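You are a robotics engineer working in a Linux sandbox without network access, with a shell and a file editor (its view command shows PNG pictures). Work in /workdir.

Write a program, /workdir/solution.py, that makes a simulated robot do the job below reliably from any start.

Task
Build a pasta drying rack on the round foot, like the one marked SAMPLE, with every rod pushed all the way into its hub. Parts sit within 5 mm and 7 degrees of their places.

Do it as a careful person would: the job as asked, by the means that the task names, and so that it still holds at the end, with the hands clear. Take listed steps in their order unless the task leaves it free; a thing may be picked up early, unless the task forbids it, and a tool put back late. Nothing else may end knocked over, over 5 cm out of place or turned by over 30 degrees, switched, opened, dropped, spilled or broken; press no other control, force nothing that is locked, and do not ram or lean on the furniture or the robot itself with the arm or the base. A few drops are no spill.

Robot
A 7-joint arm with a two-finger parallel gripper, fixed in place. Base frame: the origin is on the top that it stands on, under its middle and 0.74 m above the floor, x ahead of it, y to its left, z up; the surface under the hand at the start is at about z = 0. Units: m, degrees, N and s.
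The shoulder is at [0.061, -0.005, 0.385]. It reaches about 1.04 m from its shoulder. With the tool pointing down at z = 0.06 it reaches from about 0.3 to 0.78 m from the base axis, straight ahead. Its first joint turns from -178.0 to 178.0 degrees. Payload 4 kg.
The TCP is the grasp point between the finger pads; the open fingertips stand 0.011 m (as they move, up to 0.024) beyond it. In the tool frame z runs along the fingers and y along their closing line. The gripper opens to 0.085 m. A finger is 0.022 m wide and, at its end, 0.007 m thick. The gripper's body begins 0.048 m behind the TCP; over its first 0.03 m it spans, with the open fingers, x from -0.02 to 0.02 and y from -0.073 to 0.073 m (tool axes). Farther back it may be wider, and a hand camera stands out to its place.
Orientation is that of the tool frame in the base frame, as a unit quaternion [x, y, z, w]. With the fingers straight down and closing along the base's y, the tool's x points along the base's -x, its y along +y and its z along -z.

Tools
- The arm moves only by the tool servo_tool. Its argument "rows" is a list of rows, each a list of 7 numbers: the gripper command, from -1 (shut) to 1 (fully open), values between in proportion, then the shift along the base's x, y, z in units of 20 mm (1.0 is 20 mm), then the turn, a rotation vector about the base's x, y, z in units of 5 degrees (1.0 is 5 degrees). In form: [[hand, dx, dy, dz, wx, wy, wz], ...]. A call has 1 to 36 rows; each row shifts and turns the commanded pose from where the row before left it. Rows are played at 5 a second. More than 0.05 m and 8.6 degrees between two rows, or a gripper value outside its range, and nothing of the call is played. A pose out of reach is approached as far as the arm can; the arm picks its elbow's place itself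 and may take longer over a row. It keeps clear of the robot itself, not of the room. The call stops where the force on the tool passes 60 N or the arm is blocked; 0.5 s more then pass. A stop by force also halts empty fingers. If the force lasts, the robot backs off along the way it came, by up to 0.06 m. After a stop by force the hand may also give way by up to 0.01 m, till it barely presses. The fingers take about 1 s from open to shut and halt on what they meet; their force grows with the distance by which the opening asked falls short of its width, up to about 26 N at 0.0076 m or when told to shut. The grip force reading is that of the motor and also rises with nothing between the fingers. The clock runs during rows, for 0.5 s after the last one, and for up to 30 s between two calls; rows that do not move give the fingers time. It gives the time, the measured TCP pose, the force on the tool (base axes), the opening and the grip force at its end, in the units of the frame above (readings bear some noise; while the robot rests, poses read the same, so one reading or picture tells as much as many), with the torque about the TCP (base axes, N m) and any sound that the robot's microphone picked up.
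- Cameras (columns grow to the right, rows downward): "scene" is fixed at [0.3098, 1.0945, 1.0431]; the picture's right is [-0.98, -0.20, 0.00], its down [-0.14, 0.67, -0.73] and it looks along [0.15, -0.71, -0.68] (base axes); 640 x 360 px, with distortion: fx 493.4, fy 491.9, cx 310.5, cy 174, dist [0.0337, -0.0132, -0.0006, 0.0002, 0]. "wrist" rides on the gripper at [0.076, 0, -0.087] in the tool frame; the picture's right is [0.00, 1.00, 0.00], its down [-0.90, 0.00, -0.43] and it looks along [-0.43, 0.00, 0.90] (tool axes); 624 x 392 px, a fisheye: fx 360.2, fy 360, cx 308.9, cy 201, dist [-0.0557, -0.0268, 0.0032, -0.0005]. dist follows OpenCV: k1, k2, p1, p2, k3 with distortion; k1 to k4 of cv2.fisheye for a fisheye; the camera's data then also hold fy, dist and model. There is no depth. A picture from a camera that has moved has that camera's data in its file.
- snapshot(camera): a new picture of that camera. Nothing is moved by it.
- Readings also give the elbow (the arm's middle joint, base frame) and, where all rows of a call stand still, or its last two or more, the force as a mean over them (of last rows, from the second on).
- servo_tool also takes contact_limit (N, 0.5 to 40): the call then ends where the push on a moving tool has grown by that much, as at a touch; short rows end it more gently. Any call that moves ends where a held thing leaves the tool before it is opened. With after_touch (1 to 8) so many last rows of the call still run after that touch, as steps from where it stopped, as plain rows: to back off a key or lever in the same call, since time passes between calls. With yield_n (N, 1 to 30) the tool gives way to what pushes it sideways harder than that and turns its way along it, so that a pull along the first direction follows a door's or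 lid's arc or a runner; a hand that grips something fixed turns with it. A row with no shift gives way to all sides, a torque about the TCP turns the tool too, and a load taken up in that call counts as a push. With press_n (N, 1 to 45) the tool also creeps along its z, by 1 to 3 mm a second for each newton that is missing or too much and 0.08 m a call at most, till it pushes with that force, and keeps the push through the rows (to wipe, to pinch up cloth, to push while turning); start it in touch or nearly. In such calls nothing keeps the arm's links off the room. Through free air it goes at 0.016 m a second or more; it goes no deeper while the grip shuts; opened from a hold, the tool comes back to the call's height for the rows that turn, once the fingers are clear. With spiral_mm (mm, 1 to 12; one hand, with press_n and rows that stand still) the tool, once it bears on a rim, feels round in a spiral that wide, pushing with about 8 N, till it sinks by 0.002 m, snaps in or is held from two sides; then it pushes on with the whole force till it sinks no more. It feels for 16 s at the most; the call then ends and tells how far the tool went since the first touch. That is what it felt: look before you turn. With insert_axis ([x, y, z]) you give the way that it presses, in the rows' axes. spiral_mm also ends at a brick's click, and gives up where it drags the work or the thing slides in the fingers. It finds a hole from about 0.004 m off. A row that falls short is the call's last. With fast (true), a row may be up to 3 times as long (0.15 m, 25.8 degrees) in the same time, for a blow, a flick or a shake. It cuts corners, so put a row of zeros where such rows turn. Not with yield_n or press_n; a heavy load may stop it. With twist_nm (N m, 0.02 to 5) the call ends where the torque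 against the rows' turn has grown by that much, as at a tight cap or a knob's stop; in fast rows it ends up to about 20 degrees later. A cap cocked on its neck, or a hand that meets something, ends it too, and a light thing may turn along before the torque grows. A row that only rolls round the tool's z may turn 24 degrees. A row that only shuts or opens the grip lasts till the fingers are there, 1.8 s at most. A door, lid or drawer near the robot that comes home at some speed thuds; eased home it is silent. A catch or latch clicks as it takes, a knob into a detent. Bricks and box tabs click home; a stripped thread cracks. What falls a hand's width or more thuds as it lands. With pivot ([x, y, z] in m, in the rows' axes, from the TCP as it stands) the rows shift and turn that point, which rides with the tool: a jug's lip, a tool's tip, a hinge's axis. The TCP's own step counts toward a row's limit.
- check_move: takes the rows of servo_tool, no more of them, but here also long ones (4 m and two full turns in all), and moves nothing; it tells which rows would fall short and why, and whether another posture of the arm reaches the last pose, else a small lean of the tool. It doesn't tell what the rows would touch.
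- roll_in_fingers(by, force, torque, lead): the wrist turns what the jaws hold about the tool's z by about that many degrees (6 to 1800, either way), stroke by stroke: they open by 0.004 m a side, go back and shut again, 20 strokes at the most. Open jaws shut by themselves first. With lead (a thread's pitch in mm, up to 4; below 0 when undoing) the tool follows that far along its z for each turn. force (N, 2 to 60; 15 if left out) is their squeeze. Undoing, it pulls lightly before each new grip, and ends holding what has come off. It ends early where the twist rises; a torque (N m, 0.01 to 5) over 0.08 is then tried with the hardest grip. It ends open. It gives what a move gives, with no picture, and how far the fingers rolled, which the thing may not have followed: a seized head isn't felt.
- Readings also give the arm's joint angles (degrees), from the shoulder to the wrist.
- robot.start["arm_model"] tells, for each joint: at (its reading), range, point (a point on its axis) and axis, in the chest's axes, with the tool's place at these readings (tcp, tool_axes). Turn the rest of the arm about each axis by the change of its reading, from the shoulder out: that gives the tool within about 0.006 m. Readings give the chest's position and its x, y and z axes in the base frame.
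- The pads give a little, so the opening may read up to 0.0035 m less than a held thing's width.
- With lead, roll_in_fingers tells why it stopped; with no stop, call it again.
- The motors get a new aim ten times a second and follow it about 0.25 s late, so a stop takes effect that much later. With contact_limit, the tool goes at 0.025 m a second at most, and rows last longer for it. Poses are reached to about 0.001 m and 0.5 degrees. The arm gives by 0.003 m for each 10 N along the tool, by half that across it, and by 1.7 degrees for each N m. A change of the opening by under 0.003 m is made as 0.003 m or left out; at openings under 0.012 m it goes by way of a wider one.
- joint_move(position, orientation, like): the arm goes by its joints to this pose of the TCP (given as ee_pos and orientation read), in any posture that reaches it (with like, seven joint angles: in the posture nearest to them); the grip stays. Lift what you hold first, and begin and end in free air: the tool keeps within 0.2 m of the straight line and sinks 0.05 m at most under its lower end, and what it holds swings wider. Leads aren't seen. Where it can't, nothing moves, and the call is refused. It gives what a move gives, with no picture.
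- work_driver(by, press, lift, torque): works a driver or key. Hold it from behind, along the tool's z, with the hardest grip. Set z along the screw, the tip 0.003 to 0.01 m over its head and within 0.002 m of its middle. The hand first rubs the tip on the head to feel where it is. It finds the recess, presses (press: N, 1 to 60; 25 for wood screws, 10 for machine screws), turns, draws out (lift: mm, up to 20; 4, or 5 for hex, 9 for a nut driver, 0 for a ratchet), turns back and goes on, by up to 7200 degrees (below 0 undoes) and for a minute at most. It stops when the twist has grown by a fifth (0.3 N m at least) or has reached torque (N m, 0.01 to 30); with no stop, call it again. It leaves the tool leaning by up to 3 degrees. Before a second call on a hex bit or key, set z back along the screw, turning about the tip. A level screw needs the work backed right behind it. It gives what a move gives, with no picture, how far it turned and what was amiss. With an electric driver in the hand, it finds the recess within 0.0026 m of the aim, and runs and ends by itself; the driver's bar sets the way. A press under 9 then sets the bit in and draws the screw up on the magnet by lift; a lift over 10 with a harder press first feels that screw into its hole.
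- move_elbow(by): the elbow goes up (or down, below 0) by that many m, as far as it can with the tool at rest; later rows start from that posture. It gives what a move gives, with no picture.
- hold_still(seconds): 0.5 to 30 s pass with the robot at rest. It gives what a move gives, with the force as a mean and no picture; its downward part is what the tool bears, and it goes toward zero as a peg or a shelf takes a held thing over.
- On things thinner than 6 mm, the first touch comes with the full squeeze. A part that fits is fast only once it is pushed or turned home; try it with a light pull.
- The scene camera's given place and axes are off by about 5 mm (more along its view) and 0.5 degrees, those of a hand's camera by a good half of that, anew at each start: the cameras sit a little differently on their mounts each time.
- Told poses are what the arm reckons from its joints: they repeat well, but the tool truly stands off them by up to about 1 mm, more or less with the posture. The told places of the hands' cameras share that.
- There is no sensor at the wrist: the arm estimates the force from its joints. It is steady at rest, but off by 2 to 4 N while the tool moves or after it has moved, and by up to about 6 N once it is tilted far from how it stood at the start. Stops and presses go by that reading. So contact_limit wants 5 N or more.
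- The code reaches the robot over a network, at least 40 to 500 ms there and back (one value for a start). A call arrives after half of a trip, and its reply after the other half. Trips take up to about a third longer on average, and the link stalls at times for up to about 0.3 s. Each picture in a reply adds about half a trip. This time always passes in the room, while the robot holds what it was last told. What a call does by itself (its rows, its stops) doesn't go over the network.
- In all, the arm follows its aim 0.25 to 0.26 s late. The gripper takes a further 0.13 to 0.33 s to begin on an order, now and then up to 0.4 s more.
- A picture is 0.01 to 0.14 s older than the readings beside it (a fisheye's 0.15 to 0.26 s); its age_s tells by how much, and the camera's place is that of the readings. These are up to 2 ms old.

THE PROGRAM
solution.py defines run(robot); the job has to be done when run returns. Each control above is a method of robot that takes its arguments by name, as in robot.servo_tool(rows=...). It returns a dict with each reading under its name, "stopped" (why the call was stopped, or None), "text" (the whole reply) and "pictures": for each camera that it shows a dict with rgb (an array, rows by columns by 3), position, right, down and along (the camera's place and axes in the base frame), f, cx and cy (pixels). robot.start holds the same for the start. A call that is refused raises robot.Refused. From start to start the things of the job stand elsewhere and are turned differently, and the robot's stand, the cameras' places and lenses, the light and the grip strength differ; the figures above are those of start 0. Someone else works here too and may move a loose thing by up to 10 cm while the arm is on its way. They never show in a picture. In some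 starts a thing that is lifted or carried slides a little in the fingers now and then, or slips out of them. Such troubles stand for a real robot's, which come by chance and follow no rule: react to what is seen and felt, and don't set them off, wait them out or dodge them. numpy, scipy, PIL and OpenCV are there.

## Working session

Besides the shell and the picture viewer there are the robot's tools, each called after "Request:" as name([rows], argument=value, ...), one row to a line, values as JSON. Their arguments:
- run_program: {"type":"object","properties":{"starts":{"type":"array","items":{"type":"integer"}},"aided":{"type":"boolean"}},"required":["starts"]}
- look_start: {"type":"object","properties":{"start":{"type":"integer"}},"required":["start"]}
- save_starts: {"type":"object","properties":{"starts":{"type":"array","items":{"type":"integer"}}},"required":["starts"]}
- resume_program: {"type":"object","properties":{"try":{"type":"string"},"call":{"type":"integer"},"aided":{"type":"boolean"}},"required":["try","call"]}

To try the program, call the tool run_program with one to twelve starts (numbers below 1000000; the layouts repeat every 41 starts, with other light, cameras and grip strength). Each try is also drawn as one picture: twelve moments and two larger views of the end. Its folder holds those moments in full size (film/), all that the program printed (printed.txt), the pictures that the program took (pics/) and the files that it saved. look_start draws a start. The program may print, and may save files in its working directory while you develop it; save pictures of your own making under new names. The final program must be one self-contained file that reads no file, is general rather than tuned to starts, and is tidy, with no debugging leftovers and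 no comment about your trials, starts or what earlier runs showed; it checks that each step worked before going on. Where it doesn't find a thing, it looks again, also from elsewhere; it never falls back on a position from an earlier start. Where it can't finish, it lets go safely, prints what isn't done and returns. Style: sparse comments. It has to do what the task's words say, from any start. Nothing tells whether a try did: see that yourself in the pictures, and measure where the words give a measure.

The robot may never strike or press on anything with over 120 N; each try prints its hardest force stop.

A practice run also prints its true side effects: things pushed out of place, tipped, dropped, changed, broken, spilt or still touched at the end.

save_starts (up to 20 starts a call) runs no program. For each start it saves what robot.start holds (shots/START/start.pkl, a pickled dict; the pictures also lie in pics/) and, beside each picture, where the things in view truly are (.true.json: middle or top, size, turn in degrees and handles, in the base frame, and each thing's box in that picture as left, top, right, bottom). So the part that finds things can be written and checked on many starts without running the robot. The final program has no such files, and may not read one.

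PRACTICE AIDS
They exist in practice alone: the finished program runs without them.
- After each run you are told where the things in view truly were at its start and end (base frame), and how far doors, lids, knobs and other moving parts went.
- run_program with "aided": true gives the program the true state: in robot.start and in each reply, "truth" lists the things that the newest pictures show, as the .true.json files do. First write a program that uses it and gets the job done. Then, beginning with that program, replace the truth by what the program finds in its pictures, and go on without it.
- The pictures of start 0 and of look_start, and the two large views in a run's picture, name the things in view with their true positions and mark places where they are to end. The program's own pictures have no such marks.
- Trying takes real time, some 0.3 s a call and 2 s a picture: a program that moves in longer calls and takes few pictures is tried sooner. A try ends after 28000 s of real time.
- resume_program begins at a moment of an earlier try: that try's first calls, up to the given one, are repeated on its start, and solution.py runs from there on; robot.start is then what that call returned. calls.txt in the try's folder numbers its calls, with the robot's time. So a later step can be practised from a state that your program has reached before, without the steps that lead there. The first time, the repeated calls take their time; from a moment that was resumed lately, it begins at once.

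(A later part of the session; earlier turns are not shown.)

View /workdir/pics/a.png

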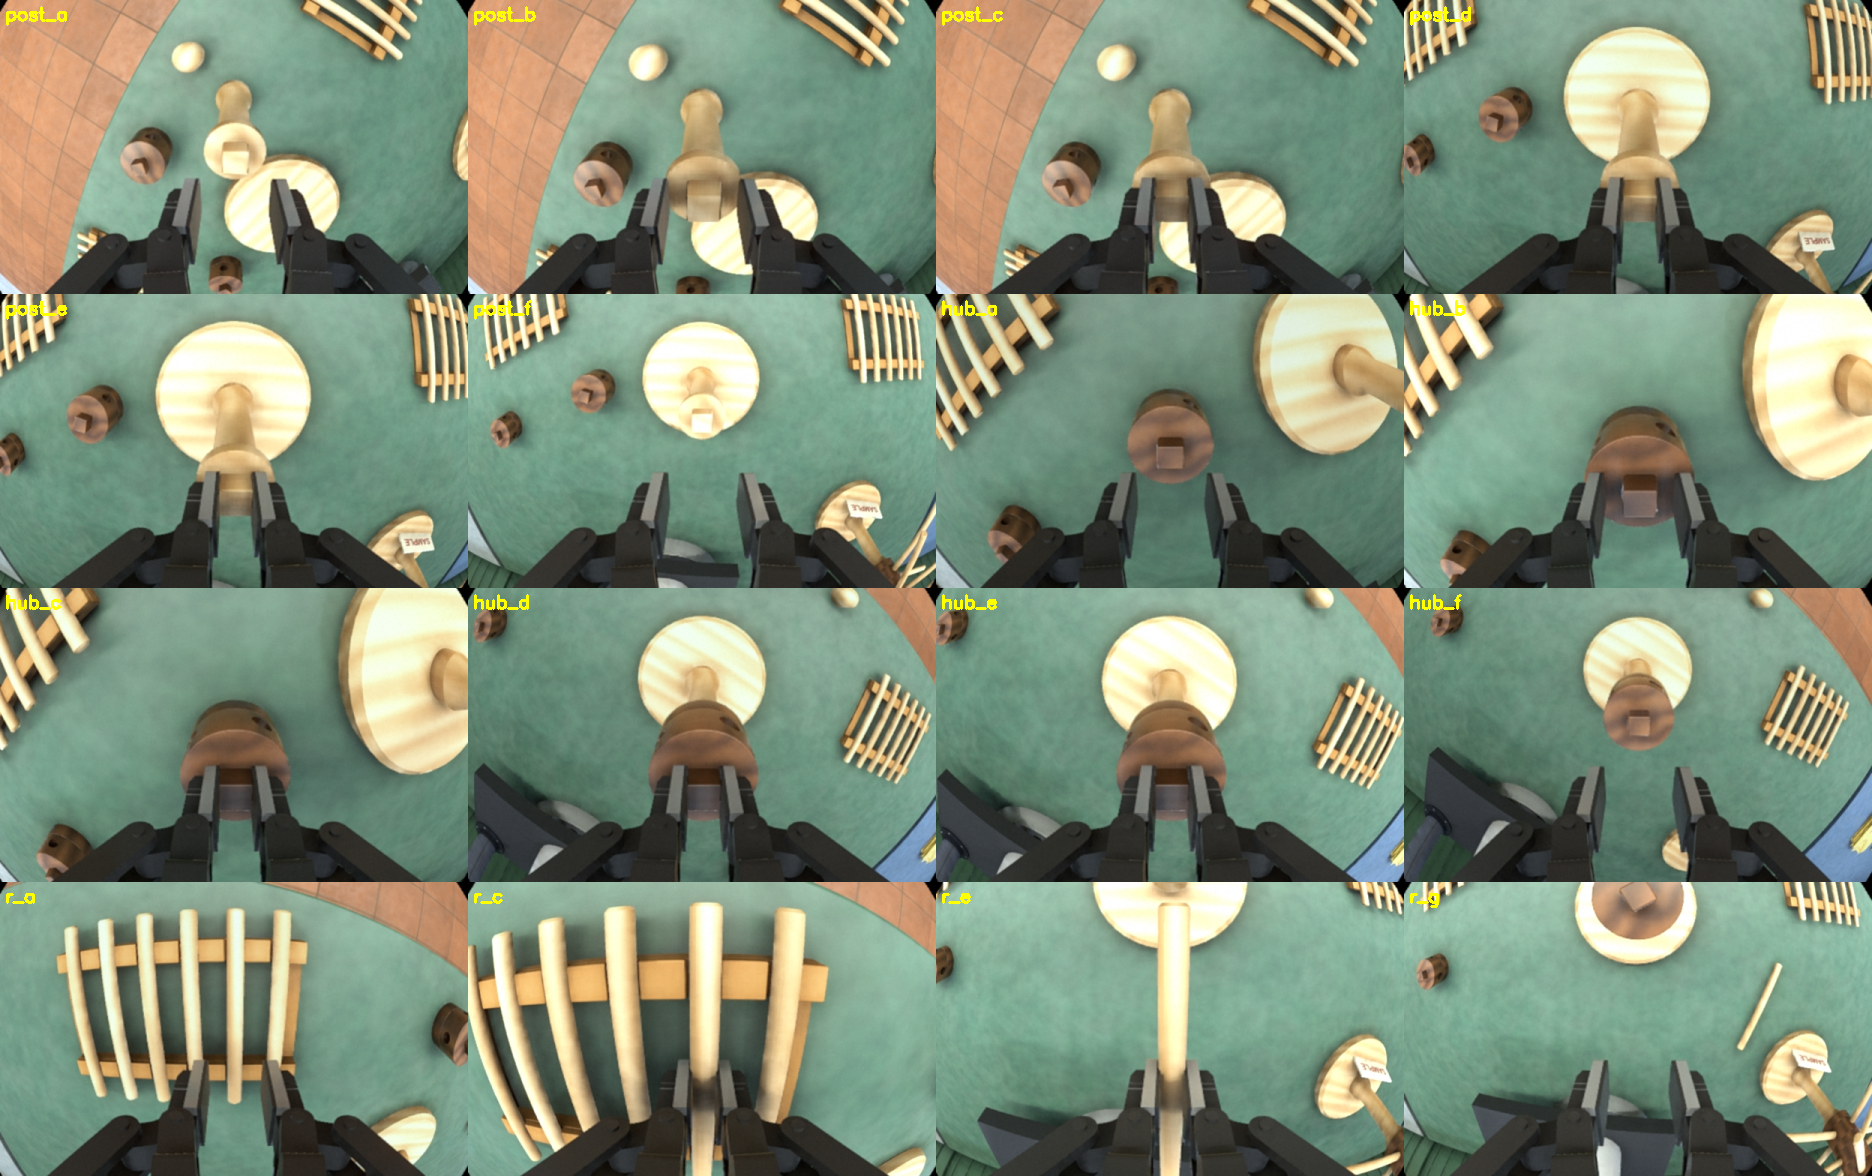

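```bash
cd /workdir; ls; ls src dev runs; wc -l src/*.py; cat src/p1_base.py src/p2_cam.py
```

```text
dev
mont.py
peek.py
peek2.py
pics
runs
shots
solution.py
src
start0
zoom.py
dev:
L.py
c2.py
c3.py
c4.py
collect.py
crop.py
e1.py
e10.py
e11.py
e2.py
e3.py
e4.py
e5.py
e6.py
e7.py
e8.py
e9.py
geo.py
lay.py
lib0.py
m.py
mounts.pkl
t1.py
t2.py
t3.py
t4.py
t5.py
t6.py
t7.py

runs:
003_start3
004_start3
005_start3
006_start3
007_start3
008_start3
009_start3
010_start3
011_start3
012_start3
013_start3
014_start3
015_start0
015_start39
016_start10
016_start14
016_start18
016_start2
016_start30
016_start34
016_start37
016_start38
016_start6
016_start9

src:
p1_base.py
p2_cam.py
p2b_find.py
p2c_fit.py
p3_kin.py
p4_arm.py
   69 src/p1_base.py
   61 src/p2_cam.py
  114 src/p2b_find.py
  131 src/p2c_fit.py
  150 src/p3_kin.py
   71 src/p4_arm.py
  596 total
"""Builds the pasta drying rack: post, three hubs with four rods each, and the knob.

A pose is (x, y, z, heading, pitch, roll). Heading is where the camera's side of the hand
faces, pitch tips the fingers that way, and roll leans the hand about the heading.
"""
import itertools

import cv2
import numpy as np
from scipy import ndimage
from scipy.spatial.transform import Rotation as Rot

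UP = np.array([0., 0., 1.])
FLIP = np.diag([1., -1., -1.])

PEG_HALF, PEG_H = 0.0075, 0.014
RADIUS = {'foot': 0.082, 'post': 0.020, 'hub': 0.028, 'knob': 0.016}
HEIGHT = {'foot': 0.0245, 'post': 0.150, 'hub': 0.046, 'knob': 0.046}
PEG_TURN = {'foot': 0., 'post': 0., 'hub': 30.}
PROFILE = {
    'foot': [(0, 0), (0.082, 0), (0.082, 0.018), (0.076, 0.0245), (0, 0.0245)],
    'post': [(0, 0), (0.02, 0), (0.02, 0.018), (0.014, 0.03), (0.014, 0.13), (0.02, 0.14), (0.02, 0.15), (0, 0.15)],
    'hub': [(0, 0), (0.028, 0), (0.028, 0.046), (0, 0.046)],
    'knob': [(0, 0), (0.016, 0), (0.016, 0.032), (0.011, 0.042), (0, 0.046)],
    'rod': [(0, -0.08), (0.006, -0.08), (0.006, 0.08), (0, 0.08)]}
SHAFT_R = 0.014
ROD_R, ROD_HALF, CRADLE_Z, SLOT_GAP = 0.006, 0.080, 0.018, 0.032
HOLE_Z, HOLE_END = 0.0295, 0.008


class Trouble(Exception):
    """A step could not be done."""


def unit(v):
    return v / np.linalg.norm(v, axis=-1, keepdims=True)


def dot(a, b):
    return np.sum(a * b, axis=-1)


def toward(degrees):
    a = np.radians(degrees)
    return np.stack([np.cos(a), np.sin(a), 0 * a], -1)


def bearing(v):
    return np.degrees(np.arctan2(v[..., 1], v[..., 0]))


def flat(v):
    return np.hypot(v[..., 0], v[..., 1])


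def wrap(a, period=360.):
    return (a + period / 2) % period - period / 2


def at(p, z):
    return np.array([p[0], p[1], z])


def spin(rotvec):
    return Rot.from_rotvec(rotvec, degrees=True).as_matrix()


def grid(*axes):
    return np.array(list(itertools.product(*axes)), float)


# ---------------------------------------------------------------- pictures

def tip_depth(opening):
    return np.interp(opening, [0.015, 0.026, 0.04, 0.056, 0.085], [0.0244, 0.0239, 0.0225, 0.0197, 0.011])


def sample(image, uv):
    flat_uv = uv.reshape(-1, 2).astype(np.float32)
    maps = np.pad(flat_uv, ((0, -len(flat_uv) % 512), (0, 0))).reshape(-1, 512, 2)
    out = cv2.remap(image, maps, None, cv2.INTER_LINEAR, borderMode=cv2.BORDER_REPLICATE)
    return out.reshape((-1,) + image.shape[2:])[:len(flat_uv)].reshape(uv.shape[:-1] + image.shape[2:])


class View:
    """A picture of the wrist camera with the hand's pose at that moment."""

    def __init__(self, picture, p, R, opening, mount):
        self.lens, self.p, self.R, self.opening = picture, p, R, opening
        self.rgb = np.asarray(picture['rgb'], np.float32)
        self.smooth = cv2.GaussianBlur(self.rgb, (0, 0), 0.7)
        red, green, blue = np.log(self.smooth + 15).transpose(2, 0, 1)
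        table = (2 * green - red - blue > 0.15) & (red < green + 0.02) & (self.smooth[..., 1] > 50)
        tint = red - green - (np.median((red - green)[table]) if table.mean() > 0.03 else -0.13)
        glare = (self.smooth[..., 0] - max(np.percentile(self.smooth[..., 0], 99.8), 215) + 24) / 14
        self.wood = np.clip(np.maximum((tint - 0.09) / 0.07, glare), 0, 1)
        self.inland = cv2.distanceTransform(np.uint8(self.wood > 0.5), cv2.DIST_L2, 3)
        self.remount(mount)

    def remount(self, mount):
        """Applies the camera's offset (m) and turn (degrees) from its told place."""
        told = np.array([self.lens[k] for k in ('right', 'down', 'along')], float)
        self.eye = np.asarray(self.lens['position'], float) + mount[:3] @ told
        self.axes = spin(mount[3:]) @ told

    def pixels(self, points):
        q, c = (points - self.eye) @ self.axes.T, self.lens
        r = flat(q) + 1e-12
        t = np.minimum(np.arctan2(r, q[..., 2]), 1.3)
        s = t * np.polyval(np.r_[np.ravel(c['dist'])[3::-1], 1], t * t) / r
        return np.stack([c['f'] * q[..., 0] * s + c['cx'], c['fy'] * q[..., 1] * s + c['cy']], -1)

    def sees(self, points, uv):
        """Which points are in the picture and not behind the fingers."""
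        size = np.array(self.rgb.shape[1::-1])
        seen = np.all((uv > 3) & (uv < size - 4), -1) & (flat(uv - size / 2) < 0.53 * size[0])
        eye, ray = (self.eye - self.p) @ self.R, (points - self.eye) @ self.R
        half, tip = self.opening / 2, tip_depth(self.opening) + 0.002
        for x in (0.013, 0.004, -0.004, -0.013):
            t = (x - eye[0]) / np.minimum(ray[..., 0], -1e-6)
            y, z = np.abs(eye[1] + t * ray[..., 1]), eye[2] + t * ray[..., 2]
            outer = half + 0.011 + np.maximum(tip - 0.028 - z, 0) * 1.5
            inner = half - 0.002 - np.maximum(tip - 0.042 - z, 0) * 1.5
            seen &= ~((t < 1) & (z < tip) & (y > inner) & (y < outer))
        return seen

    def read(self, image, points):
        """The image's values at the points, and which of them can be seen."""
        uv = self.pixels(points)
        return sample(image, uv), self.sees(points, uv)
```

```bash
cd /workdir; cat src/p2b_find.py src/p2c_fit.py
```

```text
# ---------------------------------------------------------------- finding things

def silhouette(kind):
    """Points (angle from the camera's side, radius, height) on the outline of a standing part."""
    if kind == 'sample':
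        column = [(a, 0.028, z) for a in (-90, 90) for z in (0.18, 0.22, 0.26, 0.3)]
        shaft = [(a, SHAFT_R, z) for a in (-90, 90) for z in (0.1, 0.13, 0.15)]
        return np.r_[silhouette('foot'), column, shaft]
    r, h = RADIUS[kind], HEIGHT[kind]
    top = {'knob': 0.036, 'foot': 0.021}.get(kind, h)
    ring = [(a, r, 0. if abs(a) < 90 else top) for a in range(-165, 180, 30)]
    if kind == 'post':
        return np.array(ring + [(a, SHAFT_R, z) for a in (-90, 90) for z in (0.04, 0.06, 0.08, 0.1, 0.12)])
    return np.array(ring + [(a, r, top / 2) for a in (-90, 90)])


def likeness(kind, views, spots):
    """How well wood inside and table outside the outline fit a part standing at each spot."""
    angle, r, z = silhouette(kind).T
    total, weight, solid = np.zeros(len(spots)), np.full(len(spots), 0.1), np.ones(len(spots))
    for view in views:
        to_eye = view.eye - spots
        distance = np.linalg.norm(to_eye, axis=1)
        out = toward(bearing(to_eye)[:, None] + angle)
        blur = out * (0.002 + 0.008 * distance[:, None, None])
        rim = spots[:, None] + out * r[:, None] + z[:, None] * UP
        core = spots[:, None] + np.linspace(0.01, z.max(), 8)[:, None] * UP
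        wood, seen = view.read(view.wood, core)
        solid = np.minimum(solid, 1 - ((1 - wood) * seen).mean(1))
        share, means = to_eye[:, 2] / distance * seen.mean(1), []
        for points in (rim - 0.7 * blur, rim + blur):
            wood, seen = view.read(view.wood, points)
            means.append((wood * seen).sum(1) / np.maximum(seen.sum(1), 1))
            share = share * seen.mean(1)
        total += share * means[0] ** 3 * (1 - means[1])
        weight += share
    return total / weight * solid ** 3


def table_spots(step):
    spots = grid(np.arange(-0.5, 1.1, step), np.arange(-0.9, 1.0, step), [0])
    return spots[(flat(spots - SHOULDER) < 1.02) & (flat(spots - SHOULDER) > 0.1)]


def find_standing(kind, views, count=1, taken=(), around=None):
    """The best places (score, spot) for a kind of part, away from the taken (spot, radius)."""
    size = RADIUS.get(kind, 0.082)
    step = 0.004 if size < 0.05 else 0.006
    spots = table_spots(step)
    if around is not None:
        spots = spots[flat(spots - around[0]) < around[1]]
    for spot, radius in taken:
        spots = spots[flat(spots - spot) > radius + size - 0.008]
    votes = np.zeros(len(spots))
    for view in views:
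        inland, seen = view.read(view.inland, spots + 0.02 * UP)
        inland = inland * np.linalg.norm(spots - view.eye, axis=1) / view.lens['f'] / size
        votes += seen * np.where((inland > 0.3) & (inland < 2.2), 1, -0.9)
    spots, found = spots[votes > 0], []
    scores = likeness(kind, views, spots) if len(spots) else []
    while len(found) < count and len(spots):
        close = spots[np.argmax(scores)] + grid(*[np.linspace(-step, step, 9)] * 2, [0])
        fine = likeness(kind, views, close)
        found.append((fine.max(), close[fine > fine.max() - 0.01].mean(0)))
        keep = flat(spots - found[-1][1]) > 2 * size - 0.008
        spots, scores = spots[keep], scores[keep]
    return found


def plan_view(views, z, origin, shape, step):
    """The brightness of the plane at height z as seen from above, and where it was seen."""
    points = np.dstack([*(np.mgrid[:shape[0], :shape[1]] * step + np.reshape(origin[:2], (2, 1, 1))), np.full(shape, z)])
    total, weight = np.zeros(shape), np.full(shape, 1e-9)
    for view in views:
        red, seen = view.read(view.smooth[..., 0] * (0.5 + 0.5 * view.wood), points)
        w = seen * ((view.eye[2] - z) / dot(points - view.eye, points - view.eye)) ** 3
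        total += w * red
        weight += w
    return np.float32(total / weight), weight > 1e-6


def best_matches(picture, pattern, size, step, count, apart):
    """Best places (score, row and column, angle) of a pattern(along, across) turned any way."""
    half = int(size / step)
    u = np.moveaxis(np.mgrid[-half:half + 1, -half:half + 1] * step, 0, -1)
    angles, scores = np.arange(0, 180, 3), []
    for a in angles:
        wanted, mask = pattern(u @ toward(a)[:2], u @ toward(a + 90)[:2])
        mask = np.float32(mask / mask.sum())
        wanted = np.float32(wanted - (wanted * mask).sum()) * mask
        match, mean, square = (cv2.filter2D(p, -1, k) for p, k in ((picture, wanted), (picture, mask), (picture ** 2, mask)))
        scores.append(match / np.sqrt((square - mean ** 2 + 200) * (wanted ** 2).sum() / mask.max()))
    turn, scores, found = np.argmax(scores, 0), np.max(scores, 0), []
    for _ in range(count):
        i = np.unravel_index(scores.argmax(), scores.shape)
        found.append((scores[i], np.array(i), angles[turn[i]]))
        cv2.circle(scores, (int(i[1]), int(i[0])), int(apart / step), -1., -1)
    return found


def cradle_pattern(along, across):
    rods = (np.abs(wrap(across - SLOT_GAP / 2, SLOT_GAP)) < 0.0065) & (np.abs(across) < 0.09) & (np.abs(along) < ROD_HALF)
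    rails = (np.abs(np.abs(along) - 0.05) < 0.008) & (np.abs(across) < 0.1)
    return np.maximum(rods, 0.6 * rails), (np.abs(along) < 0.095) & (np.abs(across) < 0.125)


def find_cradles(views):
    """The two best places (score, middle, direction of the rods) of full cradles."""
    origin, step = np.array([-0.35, -0.85, CRADLE_Z]), 0.003
    picture, _ = plan_view(views, CRADLE_Z, origin, (450, 570), step)
    found = best_matches(picture, cradle_pattern, 0.16, step, 2, 0.16)
    return [(score, origin + np.r_[i, 0] * step, angle) for score, i, angle in found]


# ---------------------------------------------------------------- measuring things

def outline(kind, eye):
    """Points and tangents of the edges that a turned part shows to an eye, in its own frame."""
    r, z = np.array(PROFILE[kind]).T
    normal = unit(np.c_[np.diff(z), -np.diff(r)])
    level = normal[:, 0] * r[:-1] - normal[:, 1] * (eye[2] - z[:-1])
    points, tangents = [], []
    for j in range(1, len(r) - 1):
        out = toward(np.linspace(0, 360, int(24 + 900 * r[j]), endpoint=False))
        below, above = (normal[k, 0] * (out @ eye) > level[k] for k in (j - 1, j))
        keep = (below != above) | (below & (normal[j - 1] @ normal[j] < 0.3))
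        points.append(out[keep] * r[j] + z[j] * UP)
        tangents.append(np.cross(UP, out[keep]))
        if abs(level[j]) < normal[j, 0] * flat(eye):
            t = np.linspace(0, 1, int((z[j + 1] - z[j]) / 0.003) + 3)[1:-1, None]
            graze = np.degrees(np.arccos(level[j] / normal[j, 0] / flat(eye)))
            for out in toward(bearing(eye) + np.array([-graze, graze])):
                a, b = out * r[j] + z[j] * UP, out * r[j + 1] + z[j + 1] * UP
                points.append(a + t * (b - a))
                tangents.append(unit(b - a) + 0 * t)
    points, tangents = np.vstack(points), np.vstack(tangents)
    ray = points[:, None] + unit(eye - points)[:, None] * np.geomspace(0.003, 0.18, 40)[:, None]
    peg = PEG_H * (kind in PEG_TURN)
    solid = np.interp(ray[..., 2], z[1:] + np.arange(len(z) - 1) * 1e-9, r[1:], left=0)
    solid = np.maximum(solid, 0.011 * ((ray[..., 2] > z[-1]) & (ray[..., 2] < z[-1] + peg)))
    keep = np.all(flat(ray) > solid - 0.0004, 1)
    return points[keep], tangents[keep]


def peg_outline(kind, eye):
    base, t = HEIGHT[kind] * UP, np.linspace(-0.75, 0.75, 7)[:, None]
    points, tangents = [], []
    for out in toward(PEG_TURN[kind] + np.arange(4) * 90.):
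        side = np.cross(UP, out)
        for z in (PEG_H, 0.)[:1 + int(out @ eye > 0.025)]:
            points.append(base + z * UP + PEG_HALF * (out + t * side))
            tangents.append(side + 0 * t)
        if max(out @ eye, side @ eye) > 0.025:
            points.append(base + PEG_HALF * (out + side) + (1 + t[1::2]) * PEG_H / 2 * UP)
            tangents.append(UP + 0 * t[1::2])
    return np.vstack(points), np.vstack(tangents)


def contrast(view, points, tangents, offsets):
    """Colour change across edges at the given offsets (px), with their pixels and normals."""
    uv = view.pixels(points)
    along = unit(view.pixels(points + 1e-4 * tangents) - uv + 1e-12)
    normal = along[:, ::-1] * [1, -1]
    spots = uv[:, None] + offsets[:, None] * normal[:, None]
    step = sum(k * sample(view.smooth, spots + (k * 0.6 * normal + j * along)[:, None]) for k in (-1, 1) for j in (-1, 0, 1))
    return np.linalg.norm(step, axis=-1) / 3.6, uv, normal


def peg_turn(kind, views, p, R=np.eye(3)):
    """The turn about its own axis at which a part's peg fits the pictures best."""
    angles, scores = np.arange(0, 90, 2.), []
    for turned in R @ spin(angles[:, None] * UP):
        total = []
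        for view in views:
            points, tangents = peg_outline(kind, (view.eye - p) @ turned)
            edge = contrast(view, p + points @ turned.T, tangents @ turned.T, np.array([-0.8, 0, 0.8]))[0]
            total.append(np.sqrt(edge.max(1)).mean())
        scores.append(np.mean(total))
    return angles[np.argmax(scores)]


def fit(kind, views, place, spread, widths=(10, 6, 3, 2, 1.5, 1.5), peg=False):
    """Fits place(x) -> (position, rotation) to the part's edges; x has the given spread about 0.

    Returns x, and for the worst view the share of the edges that lie where they should.
    """
    spread = np.asarray(spread, float)
    x = np.zeros(len(spread))
    for width in widths:
        offsets = np.arange(-width, width + 0.1, 0.5)
        found, (p, R) = [], place(x)
        for view in views:
            eye = (view.eye - p) @ R
            points, tangents = map(np.vstack, zip(outline(kind, eye), *[peg_outline(kind, eye)] * peg))
            seen = view.sees(p + points @ R.T, view.pixels(p + points @ R.T))
            if seen.sum() < 12:
                return x, 0.
            edge, uv, normal = contrast(view, p + points[seen] @ R.T, tangents[seen] @ R.T, offsets)
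            left, middle, right = edge[:, :-2], edge[:, 1:-1], edge[:, 2:]
            peak = offsets[1:-1] + 0.25 * (left - right) / np.minimum(left - 2 * middle + right, -1e-6)
            merit = np.sqrt(middle) * ((middle > left) & (middle >= right)) * np.exp(-(offsets[1:-1] / width) ** 2)
            best = np.arange(len(uv)), merit.argmax(1)
            trust = np.clip((middle[best] - 2.5) / 6, 0, 1) * (merit[best] > 0)
            found.append((points[seen], uv + normal * np.clip(peak[best], -width, width)[:, None], normal, trust))

        def misses(x):
            p, R = place(x)
            return np.concatenate([dot(v.pixels(p + f[0] @ R.T) - f[1], f[2]) for v, f in zip(views, found)])

        miss, trust = misses(x), np.concatenate([f[3] for f in found])
        slope = np.array([misses(x + d) - miss for d in np.diag(spread * 0.01)]).T * 100
        change = np.zeros(len(x))
        for scale in np.maximum(np.array([0.7, 0.35, 0.2, 0.2]) * width, 0.5):
            weight = trust / (1 + ((miss + slope @ change) / scale) ** 2) ** 2 / scale ** 2 / 6
            change = -np.linalg.solve(slope.T * weight @ slope + np.eye(len(x)), slope.T * weight @ miss + x / spread)
        x = x + change * spread
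    good = np.split((np.abs(misses(x)) < 1.2) & (trust > 0.2), np.cumsum([len(f[3]) for f in found])[:-1])
    return x, min(g.mean() for g in good)


def fit_standing(kind, views, p, yaw=None):
    """Position, turn and quality of a part that stands upright near p."""
    def place(x):
        return p + [x[0], x[1], 0], spin(UP * ((yaw or 0.) + x[2]))

    x, quality = fit(kind, views, place, [0.01, 0.01, 5])
    p = place(x)[0]
    if kind in PEG_TURN:
        yaw = peg_turn(kind, views, p) if yaw is None else yaw
        x = fit(kind, views, place, [0.003, 0.003, 5], (2.5, 2, 1.5, 1.5), peg=True)[0]
        p, yaw = place(x)[0], yaw + x[2]
    return p, yaw, quality


def fit_mount(views, p, yaw):
    """The camera's offset from its told place, from several views of the foot."""
    def place(x):
        for view in views:
            view.remount(x[3:])
        return p + [x[0], x[1], 0], spin(UP * (yaw + x[2]))

    x, quality = fit('foot', views, place, [0.01, 0.01, 5] + [0.003] * 3 + [0.3] * 3, (14, 10, 6, 3, 2, 1.5, 1.5))
    return x[3:], place(x)[0], quality
```

```bash
cd /workdir; cat src/p3_kin.py src/p4_arm.py; cat dev/L.py dev/collect.py
```

```text
# ---------------------------------------------------------------- reach and clearance

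SHOULDER = np.array([0.06, 0., 0.385])
UPPER_ARM, FOREARM, HAND = 0.4208, 0.3143, 0.3095
HAND_BALLS = np.array(
    [[0, 0, -z, 0.042] for z in (0.095, 0.13, 0.165, 0.2)] + [[0, 0, -0.25, 0.062], [0, 0, -0.31, 0.065]]
    + [[-0.043, 0, -0.105, 0.025], [0.078, 0, -0.1, 0.025], [0, 0, -0.06, 0.022]]
    + [b for k in (-1, 1) for b in ([0.062, k * 0.028, -0.155, 0.027], [0, k * 0.047, -0.058, 0.025])])
MAST = [-0.052, 0.182, 0.1, -0.052, 0.182, 1.0, 0.032]
STAND = [[0.06, 0, 0.1, 0.06, 0, 0.42, 0.048]] + [[x, -0.11, 0.087, x, 0.205, 0.087, 0.02] for x in (0.109, 0.07, 0.03)]


def frames(poses):
    s = np.asarray(poses, float)
    angles = np.stack([s[..., 3], s[..., 5], -s[..., 4]], -1).reshape(-1, 3)
    return (Rot.from_euler('ZXY', angles, degrees=True).as_matrix() @ FLIP).reshape(s.shape[:-1] + (3, 3))


def azimuth(p):
    return bearing(p[..., :3] - SHOULDER)


def poses_at(point, angles):
    poses = np.c_[np.broadcast_to(point, (len(angles), 3)), angles]
    poses[:, 3] = azimuth(poses) + wrap(poses[:, 3] - azimuth(poses))
    return poses


def moved(poses, by):
    poses = np.array(poses, float)
    poses[..., :3] += by
    return poses


def backed(poses, distance):
    return moved(poses, -distance * frames(poses)[..., 2])


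def hand_balls(opening, load=()):
    y, z = opening / 2, tip_depth(opening)
    fingers = [[0, k * (y + dy), z - dz, r] for k in (-1, 1)
               for dy, dz, r in ((0.002, 0.009, 0.011), (0.005, 0.028, 0.013), (0.014, 0.05, 0.017))]
    return np.vstack([HAND_BALLS, fingers, np.reshape(load, (-1, 4))])


def posture(poses):
    """Elbow, wrist and strain (1 is a joint's limit) with the elbow up."""
    R = frames(poses)
    x, z = R[..., 0], R[..., 2]
    wrist = poses[:, :3] - HAND * z
    v = wrist - SHOULDER
    out, span = unit(v * [1, 1, 0]), np.linalg.norm(v, axis=1)
    bent = np.arccos(np.clip((span ** 2 - UPPER_ARM ** 2 - FOREARM ** 2) / (2 * UPPER_ARM * FOREARM), -1, 1))
    lift = np.arctan2(flat(v), v[:, 2]) - np.arctan2(FOREARM * np.sin(bent), UPPER_ARM + FOREARM * np.cos(bent))
    elbow = SHOULDER + UPPER_ARM * (np.sin(lift)[:, None] * out + np.cos(lift)[:, None] * UP)
    fore = unit(wrist - elbow)
    nod = np.degrees(np.arctan2(dot(z, np.cross(np.cross(UP, out), fore)), dot(z, fore)))
    kink = np.degrees(np.arccos(np.clip(dot(z, fore), -1, 1)))
    turn = poses[:, 3] - azimuth(poses)
    twist = turn + wrap(np.degrees(np.arctan2(dot(np.cross(x, fore), z), dot(x, fore))) - turn)
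    strain = np.max([(span - 0.66) / 0.06, (0.31 - span) / 0.052, (28 - nod) / 20, (kink - 95) / 18,
                     (np.abs(twist) - 130) / 60, (0.17 - flat(v)) / 0.06, 0 * span], 0)
    return elbow, wrist, strain


def segment_gaps(points, bars):
    a, d = bars[:, :3], bars[:, 3:6] - bars[:, :3]
    length = dot(d, d) + 1e-12
    along = points @ d.T - dot(a, d)
    t = np.clip(along / length, 0, 1)
    square = dot(points, points)[..., None] - 2 * points @ a.T + dot(a, a) - 2 * t * along + t * t * length
    return np.sqrt(np.maximum(square, 0)) - bars[:, 6]


class Room:
    """Obstacles: bars (end, end, radius) and upright drums (x, y, radius, bottom, top)."""

    def __init__(self, bars=(), drums=()):
        self.bars = np.array([MAST] + list(bars) + STAND, float)
        self.drums = np.array([[0, 0, 9., -1., 0.]] + list(drums), float)

    def gaps(self, balls, bars=slice(None)):
        p, d = balls[..., :3], self.drums
        side = flat(p[..., None, :2] - d[:, :2]) - d[:, 2]
        over = np.maximum(d[:, 3] - p[..., 2:], p[..., 2:] - d[:, 4])
        drums = np.hypot(np.maximum(side, 0), np.maximum(over, 0)) + np.minimum(np.maximum(side, over), 0)
        return np.minimum(drums.min(-1), segment_gaps(p, self.bars[bars]).min(-1)) - balls[..., 3]

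    def check(self, poses, balls):
        """Clearance and strain of each pose."""
        elbow, wrist, strain = posture(poses)
        hand = poses[:, None, :3] + balls[:, :3] @ frames(poses).transpose(0, 2, 1)
        hand = np.dstack([hand, np.broadcast_to(balls[:, 3], hand.shape[:2])])
        t = np.array([0, 0.25, 0.5, 0.75])[:, None]
        arm = np.hstack([elbow[:, None] + t * (end - elbow)[:, None] for end in (wrist, SHOULDER)])
        arm = np.dstack([arm, np.full(arm.shape[:2], 0.052)])
        return np.minimum(self.gaps(hand).min(1), self.gaps(arm, slice(-len(STAND))).min(1)), strain

    def cost(self, poses, balls):
        gap, strain = self.check(poses, balls)
        cost = 2 * strain ** 2 + 3 * np.clip(1 - gap / 0.035, 0, 1) ** 2
        return np.where((gap > 0.006) & (strain < 1), cost, np.inf)

    def route(self, start, goal, balls):
        """Legs of poses from start to goal that stay in reach and clear of everything."""
        ends = np.array([start, goal])
        end_gap, end_strain = self.check(ends, balls)
        a, b = polar(ends)
        rng, n = np.random.default_rng(0), 1500
        vias = np.tile([a, a, b, b], (n, 1, 1))
        wild = rng.choice([0, 0.5, 1, 2], (n, 2, 1))
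        vias[:, 1:3, :2] += wild * rng.normal(size=(n, 2, 2)) * [8, 0.05]
        vias[:, 1:3, 2] += rng.random((n, 2)) ** 0.7 * np.maximum(0.52 - vias[:, 1:3, 2], 0)
        vias[::2, 1:3, 2] = rng.uniform(max(a[2], b[2]), max(a[2], b[2], 0.52), (n // 2, 1))
        vias[:, 1:3, 3:] += (wild > 0.7) * rng.random((n, 2, 1)) * ([b - a, a - b] * np.ones(6))[:, 3:]
        vias[:, 1:3, 5] *= rng.choice([0, 1], (n, 2))
        vias[0] = a, a, b, b
        order = np.argsort(steps(vias[:, :-1], vias[:, 1:]).sum(1), kind='stable')
        for margin, tries in ((0.04, 500), (0.025, n), (0.01, n)):
            for way in vias[order[:tries]]:
                legs = [cartesian(np.linspace(u, v, int(2 * k) + 2))
                        for u, v, k in zip(way, way[1:], steps(way[:-1], way[1:])) if k > 0]
                path = np.vstack([ends[:1]] + legs)
                away = np.linalg.norm(path[:, None, :3] - ends[:, :3], axis=2)
                need = np.minimum(margin, (end_gap + 0.1 * away).min(1)) - 0.004
                limit = np.maximum(0.97, (end_strain + 0.05 - 2 * away).max(1))
                if np.all(posture(path)[2] < limit) and np.all(self.check(path, balls)[0] > need):
                    return [leg[1:] for leg in legs]
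        raise Trouble('found no free way for the arm')


def polar(poses):
    az = azimuth(poses)
    return np.c_[az, flat(poses[:, :3] - SHOULDER), poses[:, 2], poses[:, 3] - az, poses[:, 4:]]


def cartesian(s):
    p = SHOULDER + toward(s[:, 0]) * s[:, 1:2]
    return np.c_[p[:, :2], s[:, 2], s[:, 3] + s[:, 0], s[:, 4:]]


def steps(u, v):
    """Rows needed between polar poses."""
    d = v - u
    arc = np.radians(d[..., 0]) * np.maximum(u[..., 1], v[..., 1])
    shift = np.sqrt(arc ** 2 + d[..., 1] ** 2 + d[..., 2] ** 2)
    turn = np.sqrt((np.abs(d[..., 3]) + np.abs(d[..., 0]) / 2) ** 2 + d[..., 4] ** 2 + d[..., 5] ** 2)
    return np.hypot(shift / 0.04, np.maximum(turn, np.abs(d[..., 0] + d[..., 3])) / 7.5)


# ---------------------------------------------------------------- the arm

class Arm:
    """Moves the hand and keeps track of the pose that it was last told."""

    def __init__(self, robot):
        self.robot = robot
        self.read(robot.start)
        self.opening = 0. if self.reading['finger_force'] > 8 else min(self.width, 0.085)
        self.pose = np.r_[self.p, azimuth(self.p), 0, 0]
        self.settle()

    def read(self, reading):
        self.reading = reading
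        self.p = np.array(reading['ee_pos'], float)
        self.R = Rot.from_quat(reading['orientation']).as_matrix()
        self.width = reading['grip_width']
        self.lift = reading['force'][2]

    def settle(self):
        heading, roll, pitch = Rot.from_matrix(self.R @ FLIP).as_euler('ZXY', degrees=True)
        self.pose = np.r_[self.p, self.pose[3] + wrap(heading - self.pose[3]), -pitch, roll]
        self.aim_p, self.aim_R = self.p.copy(), self.R.copy()

    def play(self, poses, rest=0, **options):
        """Plays one row for each pose; tells whether the hand got to the last."""
        poses = np.vstack([poses] + [poses[-1]] * rest)
        p = np.vstack([self.aim_p, poses[:, :3]])
        R = np.concatenate([[self.aim_R], frames(poses)])
        turns = Rot.from_matrix(R[1:] @ R[:-1].transpose(0, 2, 1)).as_rotvec(degrees=True)
        hand = np.full(len(poses), np.clip(self.opening / 0.0425 - 1, -1, 1))
        rows = np.c_[hand, np.diff(p, axis=0) / 0.02, turns / 5].round(6)
        for i in range(0, len(rows), 36):
            self.read(self.robot.servo_tool(rows=rows[i:i + 36].tolist(), **options))
            k = min(i + 36, len(rows))
            self.pose, self.aim_p, self.aim_R = poses[k - 1], p[k], R[k]
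            miss = Rot.from_matrix(self.R @ R[k].T).as_rotvec(degrees=True)
            if self.reading['stopped'] or np.linalg.norm(self.p - p[k]) > 0.012 or np.linalg.norm(miss) > 3:
                self.settle()
                return False
        if rest and not options:
            self.aim_p = self.aim_p + 0.3 * (self.p - self.aim_p)
            self.aim_R = spin(0.3 * miss) @ self.aim_R
        return True

    def line(self, goal, step=0.02, rest=0, **options):
        goal = np.array(goal, float)
        goal[3] = self.pose[3] + wrap(goal[3] - self.pose[3])
        d = goal - self.pose
        n = int(max(np.linalg.norm(d[:3]) / step, np.abs(d[3:]).sum() / 6)) + 1
        return self.play(np.linspace(self.pose, goal, n + 1)[1:], rest, **options)

    def follow(self, legs, rest=2):
        poses = [np.vstack([leg[::-2][::-1], leg[-1]]) for leg in legs]
        return not poses or self.play(np.vstack(poses), rest - 1)

    def grip(self, opening):
        self.opening = opening
        hand = float(np.clip(opening / 0.0425 - 1, -1, 1))
        self.read(self.robot.servo_tool(rows=[[hand, 0, 0, 0, 0, 0, 0]]))
        return self.width

    def unwind(self, pose):
        """Goes to the pose by the joints, ending with the elbow up and the wrist untwisted."""
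        quat = Rot.from_matrix(frames(pose)).as_quat()
        like = [float(azimuth(pose)), 0, 0, 100, 0, 60, 0]
        self.read(self.robot.joint_move(position=pose[:3].tolist(), orientation=quat.tolist(), like=like))
        self.pose = pose
        self.settle()
import glob,pickle,os,sys,time,json
for f in sorted(glob.glob('/workdir/src/p*.py')): exec(compile(open(f).read(),f,'exec'))
np.set_printoptions(precision=4,suppress=True,linewidth=200)
def load(f,mount=None):
    d=pickle.load(open(f,'rb')); v=View(d,d['p'],d['R'],d['w'],np.zeros(6) if mount is None else mount); v.d=d; return v
DIRS=sorted(d for d in glob.glob('/workdir/runs/01[56]_start*') if os.path.exists(d+'/rod.pkl'))
def tile(ims,cols,out):
    h=max(i.shape[0] for i in ims);w=max(i.shape[1] for i in ims)
    ims=[np.pad(i if i.ndim==3 else np.dstack([i]*3),((0,h-i.shape[0]),(0,w-i.shape[1]),(0,0))) for i in ims]
    while len(ims)%cols: ims.append(ims[0]*0)
    cv2.imwrite(out,np.vstack([np.hstack(ims[k:k+cols]) for k in range(0,len(ims),cols)]))
def zoom(v,P,half=80,s=4,gamma=1):
    u=v.pixels(np.asarray(P,float)); x0,y0=int(u[0]-half),int(u[1]-half)
    M=np.array([[s,0,-x0*s+(s-1)/2],[0,s,-y0*s+(s-1)/2]],float)
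    im=cv2.warpAffine((255*(v.rgb[:,:,::-1]/255)**gamma).astype(np.uint8),M,(int(2*half*s),int(2*half*s)),flags=cv2.INTER_CUBIC)
    def dots(Q,col=(0,0,255),r=1):
        for q in v.pixels(Q)@M[:,:2].T+M[:,2]: cv2.circle(im,tuple((q*16).astype(int).tolist()),int(r*16),col,-1,cv2.LINE_AA,4)
    return im,dots

import pickle
def run(robot):
    a = Arm(robot); T = robot.start['truth']
    def snap(name):
        o = robot.snapshot(camera='wrist'); d = dict(o['pictures']['wrist']); d.update(p=a.p, R=a.R, w=a.width, q=a.reading['joint angles'], truth=T)
        pickle.dump(d, open(name + '.pkl', 'wb'))
        a.reading['stopped'] and print(name, a.reading['stopped'])
    a.line(moved(a.pose, UP * (0.46 - a.p[2])), 0.04)
    azs = [-65, -27, 10, 47, 85]
    P = cartesian(np.array([[z, 0.40, 0.47, 0, 25, 0] for z in azs], float))
    a.unwind(cartesian(np.array([[np.clip(azimuth(a.p), -65, 70), 0.40, 0.47, 0, 25, 0]]))[0])

    room = Room(); B = hand_balls(0.085)
    for i, p in enumerate(P):
        a.follow(room.route(a.pose, p, B)); snap(f'sv{i}')
    drums = [[*t['centre'][:2], t['size'][0] / 2, 0, t['size'][2]] for t in T if 'rod' not in t['name']]
    room = Room(drums=drums)
    def look(pt, hs, d, name):
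        G = poses_at(pt, grid(hs, range(-30, 31, 10), range(-30, 31, 10))); H = backed(G, d)
        c = room.cost(H, B) + (G[:, 4] ** 2 + G[:, 5] ** 2) / 400
        if not np.isfinite(c.min()): print('no', name); return
        t = time.time(); r = room.route(a.pose, H[c.argmin()], B)
        a.follow(r); snap(name)
    f = at([t for t in T if 'foot' in t['name']][0]['centre'], 0.03); az = azimuth(f)
    for i, (h, d) in enumerate([(0, 0.21), (90, 0.21), (90, 0.08), (0, 0.08), (-90, 0.08), (-90, 0.21)]):
        look(f, [az + h], d, f'ft{i}')
    h = min([t for t in T if 'hub' in t['name']], key=lambda t: flat(np.array(t['centre']) - f))
    look(at(h['centre'], 0.0715), h['yaw'] + 30 + np.arange(4) * 90, 0.06, 'hub')
    r = [t for t in T if 'rod' in t['name'] and azimuth(np.array(t['centre'])) > az]
    r = min(r, key=lambda t: flat(np.array(t['centre']) - f))
    y = az + wrap(r['yaw'] + 90 - az, 180)
    look(at(r['centre'], 0.032) + 0.024 * toward(y), [y], 0.07, 'rod')
```

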